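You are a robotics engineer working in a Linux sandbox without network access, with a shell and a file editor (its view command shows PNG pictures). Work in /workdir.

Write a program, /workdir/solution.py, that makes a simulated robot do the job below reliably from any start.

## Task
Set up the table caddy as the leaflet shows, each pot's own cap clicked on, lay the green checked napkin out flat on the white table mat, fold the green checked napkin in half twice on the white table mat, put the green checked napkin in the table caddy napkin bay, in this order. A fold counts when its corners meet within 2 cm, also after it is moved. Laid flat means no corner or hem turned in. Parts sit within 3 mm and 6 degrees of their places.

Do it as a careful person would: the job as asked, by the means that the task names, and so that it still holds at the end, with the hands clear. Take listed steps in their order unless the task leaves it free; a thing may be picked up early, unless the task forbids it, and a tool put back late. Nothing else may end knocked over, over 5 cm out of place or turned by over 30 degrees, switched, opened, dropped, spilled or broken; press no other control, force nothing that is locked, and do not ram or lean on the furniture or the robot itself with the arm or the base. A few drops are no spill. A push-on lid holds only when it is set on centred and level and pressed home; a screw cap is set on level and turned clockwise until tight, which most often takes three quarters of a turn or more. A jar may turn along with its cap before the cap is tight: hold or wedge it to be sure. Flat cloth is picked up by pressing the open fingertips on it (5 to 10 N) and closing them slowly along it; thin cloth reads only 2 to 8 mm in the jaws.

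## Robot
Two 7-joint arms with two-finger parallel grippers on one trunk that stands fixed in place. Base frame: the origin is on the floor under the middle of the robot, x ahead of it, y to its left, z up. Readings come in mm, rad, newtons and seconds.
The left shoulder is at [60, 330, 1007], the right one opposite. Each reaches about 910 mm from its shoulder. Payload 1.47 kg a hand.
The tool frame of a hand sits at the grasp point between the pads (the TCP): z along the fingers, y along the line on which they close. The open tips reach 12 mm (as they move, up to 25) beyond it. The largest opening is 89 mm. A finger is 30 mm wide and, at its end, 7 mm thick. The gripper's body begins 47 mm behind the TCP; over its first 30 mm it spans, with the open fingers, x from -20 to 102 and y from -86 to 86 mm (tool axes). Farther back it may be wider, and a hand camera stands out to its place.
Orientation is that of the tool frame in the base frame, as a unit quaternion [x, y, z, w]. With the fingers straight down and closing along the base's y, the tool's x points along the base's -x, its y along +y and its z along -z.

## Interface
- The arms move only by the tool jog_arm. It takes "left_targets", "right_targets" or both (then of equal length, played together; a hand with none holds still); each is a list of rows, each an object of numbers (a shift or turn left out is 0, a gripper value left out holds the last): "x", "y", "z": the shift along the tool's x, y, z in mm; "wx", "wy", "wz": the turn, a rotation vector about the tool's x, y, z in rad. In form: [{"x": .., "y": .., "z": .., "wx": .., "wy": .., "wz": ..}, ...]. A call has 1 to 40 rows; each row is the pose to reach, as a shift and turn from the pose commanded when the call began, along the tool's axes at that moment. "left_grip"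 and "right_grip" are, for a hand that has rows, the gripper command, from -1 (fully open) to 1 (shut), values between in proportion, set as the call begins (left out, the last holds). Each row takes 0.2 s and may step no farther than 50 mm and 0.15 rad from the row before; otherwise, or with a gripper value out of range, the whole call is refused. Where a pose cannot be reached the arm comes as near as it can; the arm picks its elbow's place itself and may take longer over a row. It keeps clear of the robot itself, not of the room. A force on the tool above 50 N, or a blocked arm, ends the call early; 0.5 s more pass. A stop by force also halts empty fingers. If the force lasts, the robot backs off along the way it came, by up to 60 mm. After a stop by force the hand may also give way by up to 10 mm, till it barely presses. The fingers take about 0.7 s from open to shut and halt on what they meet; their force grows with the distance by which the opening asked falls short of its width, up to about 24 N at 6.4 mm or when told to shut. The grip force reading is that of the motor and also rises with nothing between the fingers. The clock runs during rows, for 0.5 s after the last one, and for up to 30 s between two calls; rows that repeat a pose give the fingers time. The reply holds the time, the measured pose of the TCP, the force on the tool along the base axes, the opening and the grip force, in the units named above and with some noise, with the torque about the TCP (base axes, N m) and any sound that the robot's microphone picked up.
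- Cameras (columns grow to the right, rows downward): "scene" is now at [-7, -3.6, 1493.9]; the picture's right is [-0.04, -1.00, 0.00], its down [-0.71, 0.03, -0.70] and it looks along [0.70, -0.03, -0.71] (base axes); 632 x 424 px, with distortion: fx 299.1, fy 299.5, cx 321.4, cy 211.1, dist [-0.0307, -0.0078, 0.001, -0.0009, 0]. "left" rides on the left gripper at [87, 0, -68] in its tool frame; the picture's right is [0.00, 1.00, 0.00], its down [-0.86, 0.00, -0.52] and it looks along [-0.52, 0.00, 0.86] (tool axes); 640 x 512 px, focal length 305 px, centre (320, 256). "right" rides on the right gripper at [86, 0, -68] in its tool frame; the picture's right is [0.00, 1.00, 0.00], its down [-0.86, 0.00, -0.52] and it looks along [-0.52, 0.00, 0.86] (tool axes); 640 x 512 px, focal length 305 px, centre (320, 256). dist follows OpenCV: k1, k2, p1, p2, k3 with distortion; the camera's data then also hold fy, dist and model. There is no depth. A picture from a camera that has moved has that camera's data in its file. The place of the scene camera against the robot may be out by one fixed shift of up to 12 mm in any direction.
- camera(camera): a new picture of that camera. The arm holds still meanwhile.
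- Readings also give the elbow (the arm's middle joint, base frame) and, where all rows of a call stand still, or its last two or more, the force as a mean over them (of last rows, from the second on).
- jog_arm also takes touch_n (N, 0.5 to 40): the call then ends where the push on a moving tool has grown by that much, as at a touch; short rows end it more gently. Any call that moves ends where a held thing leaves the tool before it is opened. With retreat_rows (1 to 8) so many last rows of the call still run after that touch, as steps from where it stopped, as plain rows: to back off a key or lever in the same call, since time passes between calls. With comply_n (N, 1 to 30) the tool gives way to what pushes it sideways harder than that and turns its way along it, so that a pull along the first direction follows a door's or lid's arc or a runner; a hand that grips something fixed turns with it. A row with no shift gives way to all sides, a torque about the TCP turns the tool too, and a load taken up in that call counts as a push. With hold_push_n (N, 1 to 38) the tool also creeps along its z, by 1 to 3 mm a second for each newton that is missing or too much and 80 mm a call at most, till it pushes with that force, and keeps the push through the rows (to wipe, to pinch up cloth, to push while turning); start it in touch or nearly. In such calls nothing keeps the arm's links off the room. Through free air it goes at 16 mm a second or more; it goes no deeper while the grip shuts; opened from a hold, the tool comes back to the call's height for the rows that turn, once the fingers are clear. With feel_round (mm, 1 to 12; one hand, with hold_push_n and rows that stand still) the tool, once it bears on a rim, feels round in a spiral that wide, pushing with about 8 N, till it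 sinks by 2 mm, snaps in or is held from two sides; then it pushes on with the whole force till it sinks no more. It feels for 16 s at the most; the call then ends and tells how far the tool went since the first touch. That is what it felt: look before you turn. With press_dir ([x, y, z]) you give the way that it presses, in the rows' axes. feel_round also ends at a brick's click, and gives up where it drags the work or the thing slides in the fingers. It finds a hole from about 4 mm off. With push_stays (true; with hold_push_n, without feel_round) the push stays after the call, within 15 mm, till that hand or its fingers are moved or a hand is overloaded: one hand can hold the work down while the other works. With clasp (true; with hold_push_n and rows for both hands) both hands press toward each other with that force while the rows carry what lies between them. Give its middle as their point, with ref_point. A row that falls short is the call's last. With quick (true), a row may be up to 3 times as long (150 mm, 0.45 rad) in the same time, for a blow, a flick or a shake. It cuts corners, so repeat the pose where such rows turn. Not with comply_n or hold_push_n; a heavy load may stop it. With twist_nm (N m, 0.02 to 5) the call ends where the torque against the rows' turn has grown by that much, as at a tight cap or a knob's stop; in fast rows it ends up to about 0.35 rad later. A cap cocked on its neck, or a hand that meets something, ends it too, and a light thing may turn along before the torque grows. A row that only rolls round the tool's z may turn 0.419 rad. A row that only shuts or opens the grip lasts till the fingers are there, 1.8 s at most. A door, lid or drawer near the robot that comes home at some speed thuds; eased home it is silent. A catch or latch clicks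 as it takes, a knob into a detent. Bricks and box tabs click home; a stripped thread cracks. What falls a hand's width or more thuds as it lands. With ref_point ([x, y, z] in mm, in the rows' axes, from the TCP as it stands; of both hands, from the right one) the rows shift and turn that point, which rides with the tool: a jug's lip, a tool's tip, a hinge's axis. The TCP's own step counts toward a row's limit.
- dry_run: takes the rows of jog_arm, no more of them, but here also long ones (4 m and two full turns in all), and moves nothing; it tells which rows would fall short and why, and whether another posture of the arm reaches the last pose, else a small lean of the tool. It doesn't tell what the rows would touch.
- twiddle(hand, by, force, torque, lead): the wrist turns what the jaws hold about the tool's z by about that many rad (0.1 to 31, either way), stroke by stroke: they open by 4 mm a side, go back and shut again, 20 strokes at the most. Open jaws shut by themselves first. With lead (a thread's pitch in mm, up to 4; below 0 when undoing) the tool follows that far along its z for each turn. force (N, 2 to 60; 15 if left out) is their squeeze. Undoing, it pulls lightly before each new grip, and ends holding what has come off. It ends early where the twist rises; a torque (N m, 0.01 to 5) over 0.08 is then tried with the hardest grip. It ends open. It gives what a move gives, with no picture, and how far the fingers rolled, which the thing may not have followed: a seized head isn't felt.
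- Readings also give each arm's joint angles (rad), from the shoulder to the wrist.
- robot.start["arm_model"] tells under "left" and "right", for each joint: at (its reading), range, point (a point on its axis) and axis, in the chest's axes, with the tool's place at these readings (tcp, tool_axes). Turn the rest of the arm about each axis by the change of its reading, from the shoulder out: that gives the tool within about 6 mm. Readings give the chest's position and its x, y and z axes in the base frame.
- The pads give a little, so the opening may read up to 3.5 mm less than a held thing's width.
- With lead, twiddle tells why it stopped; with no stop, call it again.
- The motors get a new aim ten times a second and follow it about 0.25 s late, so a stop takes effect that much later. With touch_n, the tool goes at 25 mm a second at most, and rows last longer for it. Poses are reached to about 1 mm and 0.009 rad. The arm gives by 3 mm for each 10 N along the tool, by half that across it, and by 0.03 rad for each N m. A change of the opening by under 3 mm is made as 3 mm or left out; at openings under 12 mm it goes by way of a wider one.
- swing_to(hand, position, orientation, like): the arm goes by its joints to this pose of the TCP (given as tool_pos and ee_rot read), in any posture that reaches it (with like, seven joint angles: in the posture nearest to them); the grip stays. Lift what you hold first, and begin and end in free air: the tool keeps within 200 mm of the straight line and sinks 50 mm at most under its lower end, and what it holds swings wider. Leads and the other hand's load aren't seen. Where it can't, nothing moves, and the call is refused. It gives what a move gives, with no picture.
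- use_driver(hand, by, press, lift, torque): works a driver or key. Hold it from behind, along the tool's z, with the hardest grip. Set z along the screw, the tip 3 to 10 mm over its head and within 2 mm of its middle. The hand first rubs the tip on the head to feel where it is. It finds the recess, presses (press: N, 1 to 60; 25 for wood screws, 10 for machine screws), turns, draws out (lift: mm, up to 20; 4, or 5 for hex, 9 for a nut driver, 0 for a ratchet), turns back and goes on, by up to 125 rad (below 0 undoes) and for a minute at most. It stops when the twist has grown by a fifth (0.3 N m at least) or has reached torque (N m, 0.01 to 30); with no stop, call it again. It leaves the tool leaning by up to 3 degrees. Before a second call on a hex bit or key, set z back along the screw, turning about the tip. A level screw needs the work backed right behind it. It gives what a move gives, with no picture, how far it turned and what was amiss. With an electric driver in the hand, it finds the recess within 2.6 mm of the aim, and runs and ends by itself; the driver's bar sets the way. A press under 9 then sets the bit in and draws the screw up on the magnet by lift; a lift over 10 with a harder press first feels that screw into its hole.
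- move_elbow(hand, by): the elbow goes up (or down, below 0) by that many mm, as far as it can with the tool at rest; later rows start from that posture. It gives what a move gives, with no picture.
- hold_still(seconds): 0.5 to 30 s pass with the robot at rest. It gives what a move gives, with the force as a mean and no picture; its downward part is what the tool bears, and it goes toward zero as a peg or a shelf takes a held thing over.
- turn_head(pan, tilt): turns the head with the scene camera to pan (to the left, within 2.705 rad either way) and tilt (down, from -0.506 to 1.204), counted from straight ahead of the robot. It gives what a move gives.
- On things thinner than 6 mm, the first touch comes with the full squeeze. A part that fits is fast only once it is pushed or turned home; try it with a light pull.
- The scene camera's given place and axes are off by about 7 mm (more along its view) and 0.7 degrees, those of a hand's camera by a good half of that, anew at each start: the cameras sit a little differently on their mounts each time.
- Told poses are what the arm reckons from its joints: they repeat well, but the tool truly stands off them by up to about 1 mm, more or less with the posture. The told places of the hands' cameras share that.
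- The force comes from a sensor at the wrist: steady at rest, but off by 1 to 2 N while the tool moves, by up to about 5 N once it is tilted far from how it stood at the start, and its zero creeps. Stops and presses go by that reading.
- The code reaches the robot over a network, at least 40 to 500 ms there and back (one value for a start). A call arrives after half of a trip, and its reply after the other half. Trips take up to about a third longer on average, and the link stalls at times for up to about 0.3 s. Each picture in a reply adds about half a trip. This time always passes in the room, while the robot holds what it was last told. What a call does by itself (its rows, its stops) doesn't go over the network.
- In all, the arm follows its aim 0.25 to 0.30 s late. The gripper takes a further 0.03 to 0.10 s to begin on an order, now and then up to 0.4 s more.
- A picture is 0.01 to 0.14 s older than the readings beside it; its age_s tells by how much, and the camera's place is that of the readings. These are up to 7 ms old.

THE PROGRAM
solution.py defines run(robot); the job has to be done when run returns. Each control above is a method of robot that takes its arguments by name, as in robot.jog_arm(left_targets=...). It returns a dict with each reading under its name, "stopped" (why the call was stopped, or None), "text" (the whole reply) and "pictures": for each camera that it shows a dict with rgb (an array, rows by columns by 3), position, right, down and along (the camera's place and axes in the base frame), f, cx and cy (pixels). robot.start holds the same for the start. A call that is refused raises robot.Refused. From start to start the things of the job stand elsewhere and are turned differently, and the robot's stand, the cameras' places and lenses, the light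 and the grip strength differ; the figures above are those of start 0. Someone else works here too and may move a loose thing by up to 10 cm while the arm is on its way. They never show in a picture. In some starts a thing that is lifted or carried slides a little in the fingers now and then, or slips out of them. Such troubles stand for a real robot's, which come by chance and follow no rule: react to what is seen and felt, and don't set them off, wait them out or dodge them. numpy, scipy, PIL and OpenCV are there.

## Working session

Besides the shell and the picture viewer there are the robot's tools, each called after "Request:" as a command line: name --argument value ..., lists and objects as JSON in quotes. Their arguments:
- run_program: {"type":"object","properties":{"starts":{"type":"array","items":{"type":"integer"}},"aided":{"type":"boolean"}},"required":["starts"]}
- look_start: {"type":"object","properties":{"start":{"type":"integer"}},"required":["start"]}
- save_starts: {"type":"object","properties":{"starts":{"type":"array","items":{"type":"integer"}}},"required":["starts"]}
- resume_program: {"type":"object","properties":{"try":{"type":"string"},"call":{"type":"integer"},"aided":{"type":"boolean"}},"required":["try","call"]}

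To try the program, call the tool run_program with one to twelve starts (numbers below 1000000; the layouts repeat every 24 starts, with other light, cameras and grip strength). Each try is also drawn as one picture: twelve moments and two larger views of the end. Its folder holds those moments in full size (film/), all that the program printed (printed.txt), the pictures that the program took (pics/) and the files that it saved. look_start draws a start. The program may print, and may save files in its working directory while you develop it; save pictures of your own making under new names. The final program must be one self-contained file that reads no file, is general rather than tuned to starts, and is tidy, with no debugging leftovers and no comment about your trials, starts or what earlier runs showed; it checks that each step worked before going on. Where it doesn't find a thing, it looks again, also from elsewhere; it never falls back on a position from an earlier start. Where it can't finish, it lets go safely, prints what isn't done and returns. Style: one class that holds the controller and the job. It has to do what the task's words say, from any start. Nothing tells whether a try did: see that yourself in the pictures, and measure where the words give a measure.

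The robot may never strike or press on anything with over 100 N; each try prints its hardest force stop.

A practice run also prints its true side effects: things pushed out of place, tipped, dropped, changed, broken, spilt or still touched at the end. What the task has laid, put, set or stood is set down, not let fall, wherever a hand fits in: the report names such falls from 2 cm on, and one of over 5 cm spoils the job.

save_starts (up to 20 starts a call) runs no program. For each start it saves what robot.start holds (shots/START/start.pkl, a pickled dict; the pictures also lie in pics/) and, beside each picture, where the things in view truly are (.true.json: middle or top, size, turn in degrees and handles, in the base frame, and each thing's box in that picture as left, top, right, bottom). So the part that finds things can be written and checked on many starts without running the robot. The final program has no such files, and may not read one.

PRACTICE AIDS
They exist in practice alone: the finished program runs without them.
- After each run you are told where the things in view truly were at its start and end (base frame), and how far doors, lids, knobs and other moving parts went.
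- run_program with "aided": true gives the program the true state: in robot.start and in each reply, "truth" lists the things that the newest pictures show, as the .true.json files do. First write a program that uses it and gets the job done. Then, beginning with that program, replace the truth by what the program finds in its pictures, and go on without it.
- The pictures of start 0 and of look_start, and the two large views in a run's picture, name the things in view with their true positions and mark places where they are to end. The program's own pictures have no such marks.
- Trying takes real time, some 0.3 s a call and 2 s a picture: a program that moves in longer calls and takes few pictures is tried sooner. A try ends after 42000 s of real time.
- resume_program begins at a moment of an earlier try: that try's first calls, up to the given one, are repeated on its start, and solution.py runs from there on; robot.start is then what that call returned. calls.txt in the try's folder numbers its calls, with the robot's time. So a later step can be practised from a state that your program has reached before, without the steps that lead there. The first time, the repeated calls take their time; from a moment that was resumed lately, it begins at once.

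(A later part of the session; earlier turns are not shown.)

Request:
run_program --starts '[93,94,95,96,97,98,99,100,101,102,103,104]' --aided true

```text
start 93: the program ran to its end; ended at 715 s after 330 calls; force stops 0; side effects: green napkin is still touched; picture: runs/036_start93/film.png
truly, at the start (base frame, mm): wooden table caddy middle [723.0, -235.0, 756.0], turned -95.0 degrees; salt cellar middle [605.0, -418.0, 778.0], turned 180.0 degrees; pepper pot middle [675.0, -418.0, 778.0], turned 180.0 degrees; toothpick pot middle [745.0, -418.0, 778.0], turned 180.0 degrees; white pot cap middle [675.0, -488.0, 755.0], turned 180.0 degrees; red pot cap middle [745.0, -488.0, 755.0], turned 180.0 degrees; green pot cap middle [605.0, -488.0, 755.0], turned 180.0 degrees; green checked napkin middle [688.0, 350.0, 759.0], its own corners [[692.0, 364.0, 741.0], [604.0, 409.0, 741.0], [657.0, 300.0, 741.0], [834.0, 322.0, 741.0]], 25% lying open; white table mat top [735.0, 79.0, 740.0], turned -90.0 degrees; table caddy napkin bay top [756.0, -237.0, 746.0], turned -95.0 degrees
truly, at the end (base frame, mm): wooden table caddy middle [723.0, -233.0, 756.0], turned -95.0 degrees; salt cellar middle [630.0, -158.0, 776.0], turned -96.0 degrees; pepper pot middle [624.0, -223.0, 776.0], turned 163.0 degrees; toothpick pot middle [618.0, -290.0, 776.0], turned -95.0 degrees; white pot cap middle [630.0, -158.0, 804.0], turned -95.0 degrees; red pot cap middle [624.0, -223.0, 804.0], turned -95.0 degrees; green pot cap middle [618.0, -290.0, 804.0], turned -96.0 degrees; green checked napkin middle [631.0, 210.0, 758.0], its own corners [[680.0, 236.0, 741.0], [579.0, 29.0, 745.0], [692.0, 129.0, 743.0], [675.0, 398.0, 772.0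]], 41% lying open; white table mat top [735.0, 79.0, 740.0], turned -90.0 degrees; table caddy napkin bay top [756.0, -236.0, 746.0], turned -95.0 degrees

start 94: the program ran to its end; ended at 863 s after 337 calls; force stops 0; side effects: caddy salt broken; picture: runs/036_start94/film.png
truly, at the start (base frame, mm): wooden table caddy middle [706.0, -224.0, 756.0], turned -92.0 degrees; salt cellar middle [605.0, -418.0, 778.0], turned 180.0 degrees; pepper pot middle [675.0, -418.0, 778.0], turned 180.0 degrees; toothpick pot middle [745.0, -418.0, 778.0], turned 180.0 degrees; white pot cap middle [675.0, -488.0, 755.0], turned 180.0 degrees; red pot cap middle [745.0, -488.0, 755.0], turned 180.0 degrees; green pot cap middle [605.0, -488.0, 755.0], turned 180.0 degrees; green checked napkin middle [688.0, 350.0, 759.0], its own corners [[692.0, 364.0, 741.0], [604.0, 409.0, 741.0], [657.0, 300.0, 741.0], [834.0, 322.0, 741.0]], 25% lying open; white table mat top [735.0, 79.0, 740.0], turned -90.0 degrees; table caddy napkin bay top [739.0, -225.0, 746.0], turned -92.0 degrees
truly, at the end (base frame, mm): wooden table caddy middle [706.0, -224.0, 756.0], turned -92.0 degrees; salt cellar middle [-5650.0, -8937.0, -59972.0], turned 62.0 degrees; pepper pot middle [675.0, -418.0, 778.0], turned 180.0 degrees; toothpick pot middle [745.0, -418.0, 778.0], turned 180.0 degrees; white pot cap middle [675.0, -488.0, 755.0], turned 180.0 degrees; red pot cap middle [745.0, -488.0, 755.0], turned 180.0 degrees; green pot cap middle [605.0, -488.0, 755.0], turned 180.0 degrees; green checked napkin middle [616.0, 93.0, 736.0], its own corners [[496.0, -64.0, 690.0], [779.0, -71.0, 741.0], [772.0, 260.0, 741.0], [504.0, 218.0, 688.0]], 83% lying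 open; white table mat top [735.0, 79.0, 740.0], turned -90.0 degrees; table caddy napkin bay top [739.0, -225.0, 746.0], turned -92.0 degrees

start 95: the program ran to its end; ended at 958 s after 436 calls; force stops 0; side effects: none; picture: runs/036_start95/film.png
truly, at the start (base frame, mm): wooden table caddy middle [719.0, -264.0, 756.0], turned -89.0 degrees; salt cellar middle [605.0, -418.0, 778.0], turned 180.0 degrees; pepper pot middle [675.0, -418.0, 778.0], turned 180.0 degrees; toothpick pot middle [745.0, -418.0, 778.0], turned 180.0 degrees; white pot cap middle [675.0, -488.0, 755.0], turned 180.0 degrees; red pot cap middle [745.0, -488.0, 755.0], turned 180.0 degrees; green pot cap middle [605.0, -488.0, 755.0], turned 180.0 degrees; green checked napkin middle [688.0, 350.0, 759.0], its own corners [[692.0, 364.0, 741.0], [604.0, 409.0, 741.0], [657.0, 300.0, 741.0], [834.0, 322.0, 741.0]], 25% lying open; white table mat top [735.0, 79.0, 740.0], turned -90.0 degrees; table caddy napkin bay top [752.0, -263.0, 746.0], turned -89.0 degrees
truly, at the end (base frame, mm): wooden table caddy middle [719.0, -264.0, 756.0], turned -89.0 degrees; salt cellar middle [618.0, -200.0, 776.0], turned -89.0 degrees; pepper pot middle [619.0, -266.0, 776.0], turned -9.0 degrees; toothpick pot middle [620.0, -332.0, 776.0], turned -84.0 degrees; white pot cap middle [618.0, -200.0, 804.0], turned -89.0 degrees; red pot cap middle [730.0, -469.0, 755.0], turned 166.0 degrees; green pot cap middle [605.0, -488.0, 755.0], turned -180.0 degrees; green checked napkin middle [620.0, 73.0, 737.0], its own corners [[486.0, 246.0, 696.0], [765.0, 213.0, 741.0], [775.0, -102.0, 748.0], [488.0, -73.0, 686.0]], 83% lying open; white table mat top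 [735.0, 79.0, 740.0], turned -90.0 degrees; table caddy napkin bay top [752.0, -263.0, 746.0], turned -89.0 degrees

start 96: the program ran to its end; ended at 666 s after 316 calls; force stops 0; side effects: green napkin is still touched; picture: runs/036_start96/film.png
truly, at the start (base frame, mm): wooden table caddy middle [688.0, -230.0, 756.0], turned -96.0 degrees; salt cellar middle [579.0, -414.0, 778.0], turned 173.0 degrees; pepper pot middle [648.0, -422.0, 778.0], turned 173.0 degrees; toothpick pot middle [718.0, -430.0, 778.0], turned 173.0 degrees; white pot cap middle [640.0, -492.0, 755.0], turned 173.0 degrees; red pot cap middle [709.0, -500.0, 755.0], turned 173.0 degrees; green pot cap middle [570.0, -484.0, 755.0], turned 173.0 degrees; green checked napkin middle [688.0, 350.0, 759.0], its own corners [[692.0, 364.0, 741.0], [604.0, 409.0, 741.0], [657.0, 300.0, 741.0], [834.0, 322.0, 741.0]], 25% lying open; white table mat top [735.0, 79.0, 740.0], turned -90.0 degrees; table caddy napkin bay top [721.0, -233.0, 746.0], turned -96.0 degrees
truly, at the end (base frame, mm): wooden table caddy middle [688.0, -230.0, 756.0], turned -96.0 degrees; salt cellar middle [596.0, -154.0, 776.0], turned -97.0 degrees; pepper pot middle [589.0, -220.0, 776.0], turned -95.0 degrees; toothpick pot middle [582.0, -286.0, 776.0], turned -96.0 degrees; white pot cap middle [596.0, -154.0, 804.0], turned -97.0 degrees; red pot cap middle [589.0, -220.0, 804.0], turned -96.0 degrees; green pot cap middle [582.0, -286.0, 804.0], turned -96.0 degrees; green checked napkin middle [798.0, 144.0, 751.0], its own corners [[781.0, 85.0, 741.0], [820.0, 303.0, 800.0], [600.0, 143.0, 741.0], [798.0, -50.0, 741.0]], 60% lying open; white table mat top [735.0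, 79.0, 740.0], turned -90.0 degrees; table caddy napkin bay top [721.0, -233.0, 746.0], turned -96.0 degrees

start 97: the program ran to its end; ended at 694 s after 313 calls; force stops 0; side effects: green napkin is still touched; picture: runs/036_start97/film.png
truly, at the start (base frame, mm): wooden table caddy middle [696.0, -240.0, 756.0], turned -78.0 degrees; salt cellar middle [605.0, -418.0, 778.0], turned 180.0 degrees; pepper pot middle [675.0, -418.0, 778.0], turned 180.0 degrees; toothpick pot middle [745.0, -418.0, 778.0], turned 180.0 degrees; white pot cap middle [675.0, -488.0, 755.0], turned 180.0 degrees; red pot cap middle [745.0, -488.0, 755.0], turned 180.0 degrees; green pot cap middle [605.0, -488.0, 755.0], turned 180.0 degrees; green checked napkin middle [688.0, 350.0, 759.0], its own corners [[692.0, 364.0, 741.0], [604.0, 409.0, 741.0], [657.0, 300.0, 741.0], [834.0, 322.0, 741.0]], 25% lying open; white table mat top [735.0, 79.0, 740.0], turned -90.0 degrees; table caddy napkin bay top [728.0, -233.0, 746.0], turned -78.0 degrees
truly, at the end (base frame, mm): wooden table caddy middle [696.0, -240.0, 756.0], turned -78.0 degrees; salt cellar middle [586.0, -196.0, 776.0], turned -79.0 degrees; pepper pot middle [599.0, -260.0, 776.0], turned -78.0 degrees; toothpick pot middle [612.0, -325.0, 776.0], turned -79.0 degrees; white pot cap middle [586.0, -196.0, 804.0], turned -78.0 degrees; red pot cap middle [599.0, -260.0, 804.0], turned -78.0 degrees; green pot cap middle [612.0, -325.0, 804.0], turned -80.0 degrees; green checked napkin middle [642.0, 240.0, 758.0], its own corners [[659.0, 239.0, 742.0], [701.0, 138.0, 749.0], [666.0, 389.0, 775.0], [651.0, 398.0, 759.0]], 28% lying open; white table mat top [735.0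, 79.0, 740.0], turned -90.0 degrees; table caddy napkin bay top [729.0, -233.0, 746.0], turned -78.0 degrees

start 98: the program ran to its end; ended at 640 s after 317 calls; force stops 0; side effects: green napkin is still touched; picture: runs/036_start98/film.png
truly, at the start (base frame, mm): wooden table caddy middle [729.0, -226.0, 756.0], turned -98.0 degrees; salt cellar middle [620.0, -430.0, 778.0], turned -173.0 degrees; pepper pot middle [689.0, -422.0, 778.0], turned -173.0 degrees; toothpick pot middle [759.0, -414.0, 778.0], turned -173.0 degrees; white pot cap middle [697.0, -491.0, 755.0], turned -173.0 degrees; red pot cap middle [767.0, -483.0, 755.0], turned -173.0 degrees; green pot cap middle [628.0, -499.0, 755.0], turned -173.0 degrees; green checked napkin middle [688.0, 350.0, 759.0], its own corners [[692.0, 364.0, 741.0], [604.0, 409.0, 741.0], [657.0, 300.0, 741.0], [834.0, 322.0, 741.0]], 25% lying open; white table mat top [735.0, 79.0, 740.0], turned -90.0 degrees; table caddy napkin bay top [762.0, -231.0, 746.0], turned -98.0 degrees
truly, at the end (base frame, mm): wooden table caddy middle [730.0, -227.0, 756.0], turned -98.0 degrees; salt cellar middle [641.0, -147.0, 776.0], turned -99.0 degrees; pepper pot middle [632.0, -212.0, 776.0], turned -50.0 degrees; toothpick pot middle [622.0, -277.0, 776.0], turned -98.0 degrees; white pot cap middle [641.0, -147.0, 804.0], turned -99.0 degrees; red pot cap middle [632.0, -212.0, 804.0], turned -101.0 degrees; green pot cap middle [622.0, -277.0, 804.0], turned -104.0 degrees; green checked napkin middle [645.0, 182.0, 757.0], its own corners [[602.0, 4.0, 741.0], [683.0, 197.0, 742.0], [662.0, 383.0, 768.0], [658.0, 99.0, 763.0]], 31% lying open; white table mat top [735.0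, 79.0, 740.0], turned -90.0 degrees; table caddy napkin bay top [763.0, -231.0, 746.0], turned -98.0 degrees

start 99: the program ran to its end; ended at 739 s after 363 calls; force stops 0; side effects: none; picture: runs/036_start99/film.png
truly, at the start (base frame, mm): wooden table caddy middle [700.0, -219.0, 756.0], turned -100.0 degrees; salt cellar middle [574.0, -427.0, 778.0], turned -173.0 degrees; pepper pot middle [644.0, -418.0, 778.0], turned -173.0 degrees; toothpick pot middle [713.0, -410.0, 778.0], turned -173.0 degrees; white pot cap middle [652.0, -488.0, 755.0], turned -173.0 degrees; red pot cap middle [722.0, -479.0, 755.0], turned -173.0 degrees; green pot cap middle [583.0, -496.0, 755.0], turned -173.0 degrees; green checked napkin middle [688.0, 350.0, 759.0], its own corners [[692.0, 364.0, 741.0], [604.0, 409.0, 741.0], [657.0, 300.0, 741.0], [834.0, 322.0, 741.0]], 25% lying open; white table mat top [735.0, 79.0, 740.0], turned -90.0 degrees; table caddy napkin bay top [733.0, -225.0, 746.0], turned -100.0 degrees
truly, at the end (base frame, mm): wooden table caddy middle [701.0, -217.0, 756.0], turned -101.0 degrees; salt cellar middle [615.0, -134.0, 776.0], turned -101.0 degrees; pepper pot middle [603.0, -198.0, 776.0], turned -90.0 degrees; toothpick pot middle [590.0, -263.0, 776.0], turned -101.0 degrees; white pot cap middle [615.0, -134.0, 804.0], turned -101.0 degrees; red pot cap middle [603.0, -198.0, 804.0], turned -101.0 degrees; green pot cap middle [590.0, -263.0, 804.0], turned -105.0 degrees; green checked napkin middle [620.0, 93.0, 737.0], its own corners [[777.0, 251.0, 741.0], [776.0, -78.0, 741.0], [500.0, -54.0, 687.0], [475.0, 236.0, 701.0]], 83% lying open; white table mat top [735.0, 79.0, 740.0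], turned -90.0 degrees; table caddy napkin bay top [733.0, -223.0, 746.0], turned -101.0 degrees

start 100: the program ran to its end; ended at 632 s after 282 calls; force stops 0; side effects: green napkin is still touched; picture: runs/036_start100/film.png
truly, at the start (base frame, mm): wooden table caddy middle [713.0, -215.0, 756.0], turned -83.0 degrees; salt cellar middle [606.0, -400.0, 778.0], turned 166.0 degrees; pepper pot middle [673.0, -417.0, 778.0], turned 166.0 degrees; toothpick pot middle [741.0, -434.0, 778.0], turned 166.0 degrees; white pot cap middle [656.0, -485.0, 755.0], turned 166.0 degrees; red pot cap middle [724.0, -502.0, 755.0], turned 166.0 degrees; green pot cap middle [589.0, -468.0, 755.0], turned 166.0 degrees; green checked napkin middle [688.0, 350.0, 759.0], its own corners [[692.0, 364.0, 741.0], [604.0, 409.0, 741.0], [657.0, 300.0, 741.0], [834.0, 322.0, 741.0]], 25% lying open; white table mat top [735.0, 79.0, 740.0], turned -90.0 degrees; table caddy napkin bay top [746.0, -210.0, 746.0], turned -83.0 degrees
truly, at the end (base frame, mm): wooden table caddy middle [713.0, -214.0, 756.0], turned -83.0 degrees; salt cellar middle [606.0, -162.0, 776.0], turned -84.0 degrees; pepper pot middle [614.0, -227.0, 776.0], turned -83.0 degrees; toothpick pot middle [623.0, -293.0, 776.0], turned -84.0 degrees; white pot cap middle [606.0, -162.0, 804.0], turned -82.0 degrees; red pot cap middle [614.0, -227.0, 804.0], turned -83.0 degrees; green pot cap middle [623.0, -293.0, 804.0], turned -84.0 degrees; green checked napkin middle [643.0, 239.0, 753.0], its own corners [[664.0, 377.0, 752.0], [660.0, 351.0, 766.0], [657.0, 210.0, 740.0], [711.0, 77.0, 741.0]], 33% lying open; white table mat top [735.0, 79.0, 740.0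], turned -90.0 degrees; table caddy napkin bay top [746.0, -210.0, 746.0], turned -83.0 degrees

start 101: the program ran to its end; ended at 723 s after 362 calls; force stops 0; side effects: none; picture: runs/036_start101/film.png
truly, at the start (base frame, mm): wooden table caddy middle [733.0, -250.0, 756.0], turned -91.0 degrees; salt cellar middle [605.0, -418.0, 778.0], turned 180.0 degrees; pepper pot middle [675.0, -418.0, 778.0], turned 180.0 degrees; toothpick pot middle [745.0, -418.0, 778.0], turned 180.0 degrees; white pot cap middle [675.0, -488.0, 755.0], turned 180.0 degrees; red pot cap middle [745.0, -488.0, 755.0], turned 180.0 degrees; green pot cap middle [605.0, -488.0, 755.0], turned 180.0 degrees; green checked napkin middle [688.0, 350.0, 759.0], its own corners [[692.0, 364.0, 741.0], [604.0, 409.0, 741.0], [657.0, 300.0, 741.0], [834.0, 322.0, 741.0]], 25% lying open; white table mat top [735.0, 79.0, 740.0], turned -90.0 degrees; table caddy napkin bay top [766.0, -250.0, 746.0], turned -91.0 degrees
truly, at the end (base frame, mm): wooden table caddy middle [734.0, -250.0, 756.0], turned -91.0 degrees; salt cellar middle [635.0, -182.0, 776.0], turned -91.0 degrees; pepper pot middle [634.0, -248.0, 776.0], turned -90.0 degrees; toothpick pot middle [633.0, -314.0, 776.0], turned -91.0 degrees; white pot cap middle [635.0, -182.0, 804.0], turned -91.0 degrees; red pot cap middle [634.0, -248.0, 804.0], turned 0.0 degrees; green pot cap middle [633.0, -314.0, 804.0], turned -92.0 degrees; green checked napkin middle [716.0, 103.0, 741.0], its own corners [[552.0, 268.0, 741.0], [865.0, 251.0, 741.0], [887.0, -63.0, 741.0], [552.0, -59.0, 742.0]], 99% lying open; white table mat top [735.0, 79.0, 740.0], turned -90.0 degrees; table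 caddy napkin bay top [767.0, -250.0, 746.0], turned -91.0 degrees; table caddy leaflet middle [1040.0, -73.0, 873.0], turned -92.0 degrees

start 102: the program ran to its end; ended at 873 s after 350 calls; force stops 0; side effects: green napkin is still touched; picture: runs/036_start102/film.png
truly, at the start (base frame, mm): wooden table caddy middle [692.0, -217.0, 756.0], turned -82.0 degrees; salt cellar middle [600.0, -424.0, 778.0], turned -178.0 degrees; pepper pot middle [670.0, -422.0, 778.0], turned -178.0 degrees; toothpick pot middle [740.0, -420.0, 778.0], turned -178.0 degrees; white pot cap middle [672.0, -492.0, 755.0], turned -178.0 degrees; red pot cap middle [742.0, -490.0, 755.0], turned -178.0 degrees; green pot cap middle [602.0, -494.0, 755.0], turned -178.0 degrees; green checked napkin middle [688.0, 350.0, 759.0], its own corners [[692.0, 364.0, 741.0], [604.0, 409.0, 741.0], [657.0, 300.0, 741.0], [834.0, 322.0, 741.0]], 25% lying open; white table mat top [735.0, 79.0, 740.0], turned -90.0 degrees; table caddy napkin bay top [725.0, -213.0, 746.0], turned -82.0 degrees
truly, at the end (base frame, mm): wooden table caddy middle [699.0, -221.0, 756.0], turned -84.0 degrees; salt cellar middle [593.0, -165.0, 776.0], turned -61.0 degrees; pepper pot middle [600.0, -231.0, 776.0], turned -83.0 degrees; toothpick pot middle [607.0, -297.0, 776.0], turned -82.0 degrees; white pot cap middle [593.0, -165.0, 804.0], turned -84.0 degrees; red pot cap middle [600.0, -231.0, 804.0], turned 143.0 degrees; green pot cap middle [607.0, -297.0, 804.0], turned -86.0 degrees; green checked napkin middle [671.0, 202.0, 753.0], its own corners [[570.0, 162.0, 741.0], [737.0, 76.0, 741.0], [684.0, 127.0, 744.0], [665.0, 382.0, 789.0]], 38% lying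 open; white table mat top [735.0, 79.0, 740.0], turned -90.0 degrees; table caddy napkin bay top [732.0, -217.0, 746.0], turned -84.0 degrees

start 103: the program ran to its end; ended at 515 s after 241 calls; force stops 0; side effects: none; picture: runs/036_start103/film.png
truly, at the start (base frame, mm): wooden table caddy middle [702.0, -218.0, 756.0], turned -71.0 degrees; salt cellar middle [603.0, -422.0, 778.0], turned -176.0 degrees; pepper pot middle [673.0, -418.0, 778.0], turned -176.0 degrees; toothpick pot middle [743.0, -413.0, 778.0], turned -176.0 degrees; white pot cap middle [678.0, -487.0, 755.0], turned -176.0 degrees; red pot cap middle [748.0, -483.0, 755.0], turned -176.0 degrees; green pot cap middle [608.0, -492.0, 755.0], turned -176.0 degrees; green checked napkin middle [688.0, 350.0, 759.0], its own corners [[692.0, 364.0, 741.0], [604.0, 409.0, 741.0], [657.0, 300.0, 741.0], [834.0, 322.0, 741.0]], 25% lying open; white table mat top [735.0, 79.0, 740.0], turned -90.0 degrees; table caddy napkin bay top [733.0, -208.0, 746.0], turned -71.0 degrees
truly, at the end (base frame, mm): wooden table caddy middle [702.0, -219.0, 756.0], turned -71.0 degrees; salt cellar middle [586.0, -189.0, 776.0], turned -73.0 degrees; pepper pot middle [607.0, -251.0, 776.0], turned -72.0 degrees; toothpick pot middle [629.0, -314.0, 776.0], turned -73.0 degrees; white pot cap middle [586.0, -189.0, 804.0], turned -72.0 degrees; red pot cap middle [607.0, -251.0, 804.0], turned -71.0 degrees; green pot cap middle [629.0, -314.0, 804.0], turned -69.0 degrees; green checked napkin middle [626.0, 84.0, 737.0], its own corners [[777.0, -79.0, 761.0], [794.0, 232.0, 748.0], [499.0, 259.0, 708.0], [501.0, -66.0, 689.0]], 87% lying open; white table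 mat top [735.0, 79.0, 740.0], turned -90.0 degrees; table caddy napkin bay top [733.0, -208.0, 746.0], turned -71.0 degrees

start 104: the program ran to its end; ended at 700 s after 338 calls; force stops 0; side effects: green napkin is still touched; picture: runs/036_start104/film.png
truly, at the start (base frame, mm): wooden table caddy middle [725.0, -229.0, 756.0], turned -82.0 degrees; salt cellar middle [621.0, -428.0, 778.0], turned -172.0 degrees; pepper pot middle [691.0, -419.0, 778.0], turned -172.0 degrees; toothpick pot middle [760.0, -409.0, 778.0], turned -172.0 degrees; white pot cap middle [700.0, -488.0, 755.0], turned -172.0 degrees; red pot cap middle [770.0, -478.0, 755.0], turned -172.0 degrees; green pot cap middle [631.0, -498.0, 755.0], turned -172.0 degrees; green checked napkin middle [688.0, 350.0, 759.0], its own corners [[692.0, 364.0, 741.0], [604.0, 409.0, 741.0], [657.0, 300.0, 741.0], [834.0, 322.0, 741.0]], 25% lying open; white table mat top [735.0, 79.0, 740.0], turned -90.0 degrees; table caddy napkin bay top [758.0, -224.0, 746.0], turned -82.0 degrees
truly, at the end (base frame, mm): wooden table caddy middle [725.0, -230.0, 756.0], turned -82.0 degrees; salt cellar middle [617.0, -180.0, 776.0], turned -82.0 degrees; pepper pot middle [627.0, -245.0, 776.0], turned 113.0 degrees; toothpick pot middle [636.0, -310.0, 776.0], turned -82.0 degrees; white pot cap middle [617.0, -180.0, 804.0], turned -81.0 degrees; red pot cap middle [627.0, -245.0, 804.0], turned -82.0 degrees; green pot cap middle [636.0, -310.0, 804.0], turned -82.0 degrees; green checked napkin middle [812.0, 138.0, 749.0], its own corners [[794.0, 61.0, 743.0], [821.0, 317.0, 822.0], [615.0, 167.0, 742.0], [810.0, -69.0, 755.0]], 63% lying open; white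 table mat top [735.0, 79.0, 740.0], turned -90.0 degrees; table caddy napkin bay top [758.0, -225.0, 746.0], turned -82.0 degrees
```

```bash
cd /workdir && python3 tools/story.py 36 | cut -c1-520; grep -h VAR runs/036_*/log.txt | tr '\n' ';'; for d in runs/036_*; do echo -n "${d#runs/036_start}:"; grep -m1 VAR $d/log.txt | tr -d '\n'; echo; done
```

```text
93 [dropped #28 put_pot] k379 s308 laid32=85 flat33=325 fold134=5 fold237=8 end50=12 DONE 
   ROUND k243 k310 k309 k312
94 [SLIP #14 carry] [LOST #64] [LOST #133] [CADDY GIVEN UP #133 examine] k412 s301 laid66=84 flat67=330 fold168=7 fold271=17 [would reject #225 look_down] end84=18 [would reject #251 look_down] DONE 
   ROUND [EMPTY #267 pinch] k356 s271
95 [dropped #28 put_pot] [SLIP #64 carry] [LOST #151] [EMPTY #182 grip] [SLIP #218 carry] [CADDY GIVEN UP #221 park] k390 s307 laid68=84 flat69=327 fold170=5 fold273=16 end86=17 DONE 
   ROUND [EMPTY #353 pinch] k234 k390 s301
96 [the fingers met something above the whit #49 pick_part] k401 s307 laid33=84 flat34=326 fold135=8 fold238=16 end51=10 DONE 
   ROUND k339 k340 [REACH #268] k339 k339 k365
97 [EMPTY #67 grip] k392 s305 laid32=84 flat33=329 fold134=6 fold237=12 end50=19 DONE 
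   ROUND [EMPTY #241 pinch] k293 k293
98 [dropped #28 put_pot] k407 s307 laid32=84 flat33=320 fold134=12 fold237=17 [would reject #207 look_down] end50=18 DONE 
   ROUND k259 k278 k219
99 [SLIP #26 carry] [EMPTY #47 grip] k401 s300 laid39=84 flat40=327 fold141=11 fold244=11 end57=10 DONE 
   ROUND k232 k261 k371 s285
100 k386 s311 laid26=87 flat27=326 fold128=3 fold231=63 end44=12 [would reject #206 look_down] DONE 
   ROUND k322 k316 k319 k324
101 [EMPTY #50 grip] [dropped #87 put_cap] k404 s309 laid38=84 flat39=328 fold140=8 fold243=9 end56=16 DONE 
   ROUND k222 k403 s301 laid66=84
102 [dropped #78 put_cap] k382 s308 laid34=86 flat35=327 fold136=7 fold239=16 end52=9 DONE 
   ROUND k321 k308 k302 k220
103 [EMPTY #66 grip] k412 s308 laid32=84 [REACH #149] s295 laid35=74 flat36=199 [SHAPE #180] [giving up #180 look_down] 
   ROUND s301 laid38=69 [REACH #200] k399 s307 laid43=87 [REACH #240]
104 [dropped #28 put_pot] k405 s308 laid32=84 flat33=326 fold134=7 fold237=15 end50=9 DONE 
   ROUND [EMPTY #255 pinch] k322 k335 k321 k383
   VAR 7 29.0 38 7 CABED;   VAR 6 29.0 33 7 DEABC;   VAR 6 29.0 33 7 DEABC;   VAR 7 29.0 38 7 CABED;   VAR 1 26.0 38 7 ADECB;   VAR 9 29.0 33 4 ADECB;   VAR 1 26.0 38 7 ADECB;   VAR 1 26.0 38 7 ADECB;   VAR 7 29.0 38 7 CABED;   VAR 10 29.0 38 4 DEABC;   VAR 9 29.0 33 4 ADECB;   VAR 1 26.0 38 7 ADECB;100:   VAR 7 29.0 38 7 CABED
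101:   VAR 6 29.0 33 7 DEABC
102:   VAR 6 29.0 33 7 DEABC
103:   VAR 7 29.0 38 7 CABED
104:   VAR 1 26.0 38 7 ADECB
93:   VAR 9 29.0 33 4 ADECB
94:   VAR 1 26.0 38 7 ADECB
95:   VAR 1 26.0 38 7 ADECB
96:   VAR 7 29.0 38 7 CABED
97:   VAR 10 29.0 38 4 DEABC
98:   VAR 9 29.0 33 4 ADECB
99:   VAR 1 26.0 38 7 ADECB
```

```bash
cd /workdir && ls && wc -l src/*.py && ls runs | tail -20
```

```text
__pycache__
dev
old
pics
runs
shots
solution.py
src
start0
tools
view
  123 src/a_head.py
  144 src/b_arms.py
  210 src/c_sight.py
  357 src/d_caddy.py
  150 src/e_cloth_sight.py
  107 src/f_cloth_hands.py
  272 src/g_napkin.py
   64 src/z_job.py
 1427 total
035_start84
035_start85
035_start86
035_start87
035_start89
035_start90
035_start91
035_start92
036_start100
036_start101
036_start102
036_start103
036_start104
036_start93
036_start94
036_start95
036_start96
036_start97
036_start98
036_start99
```

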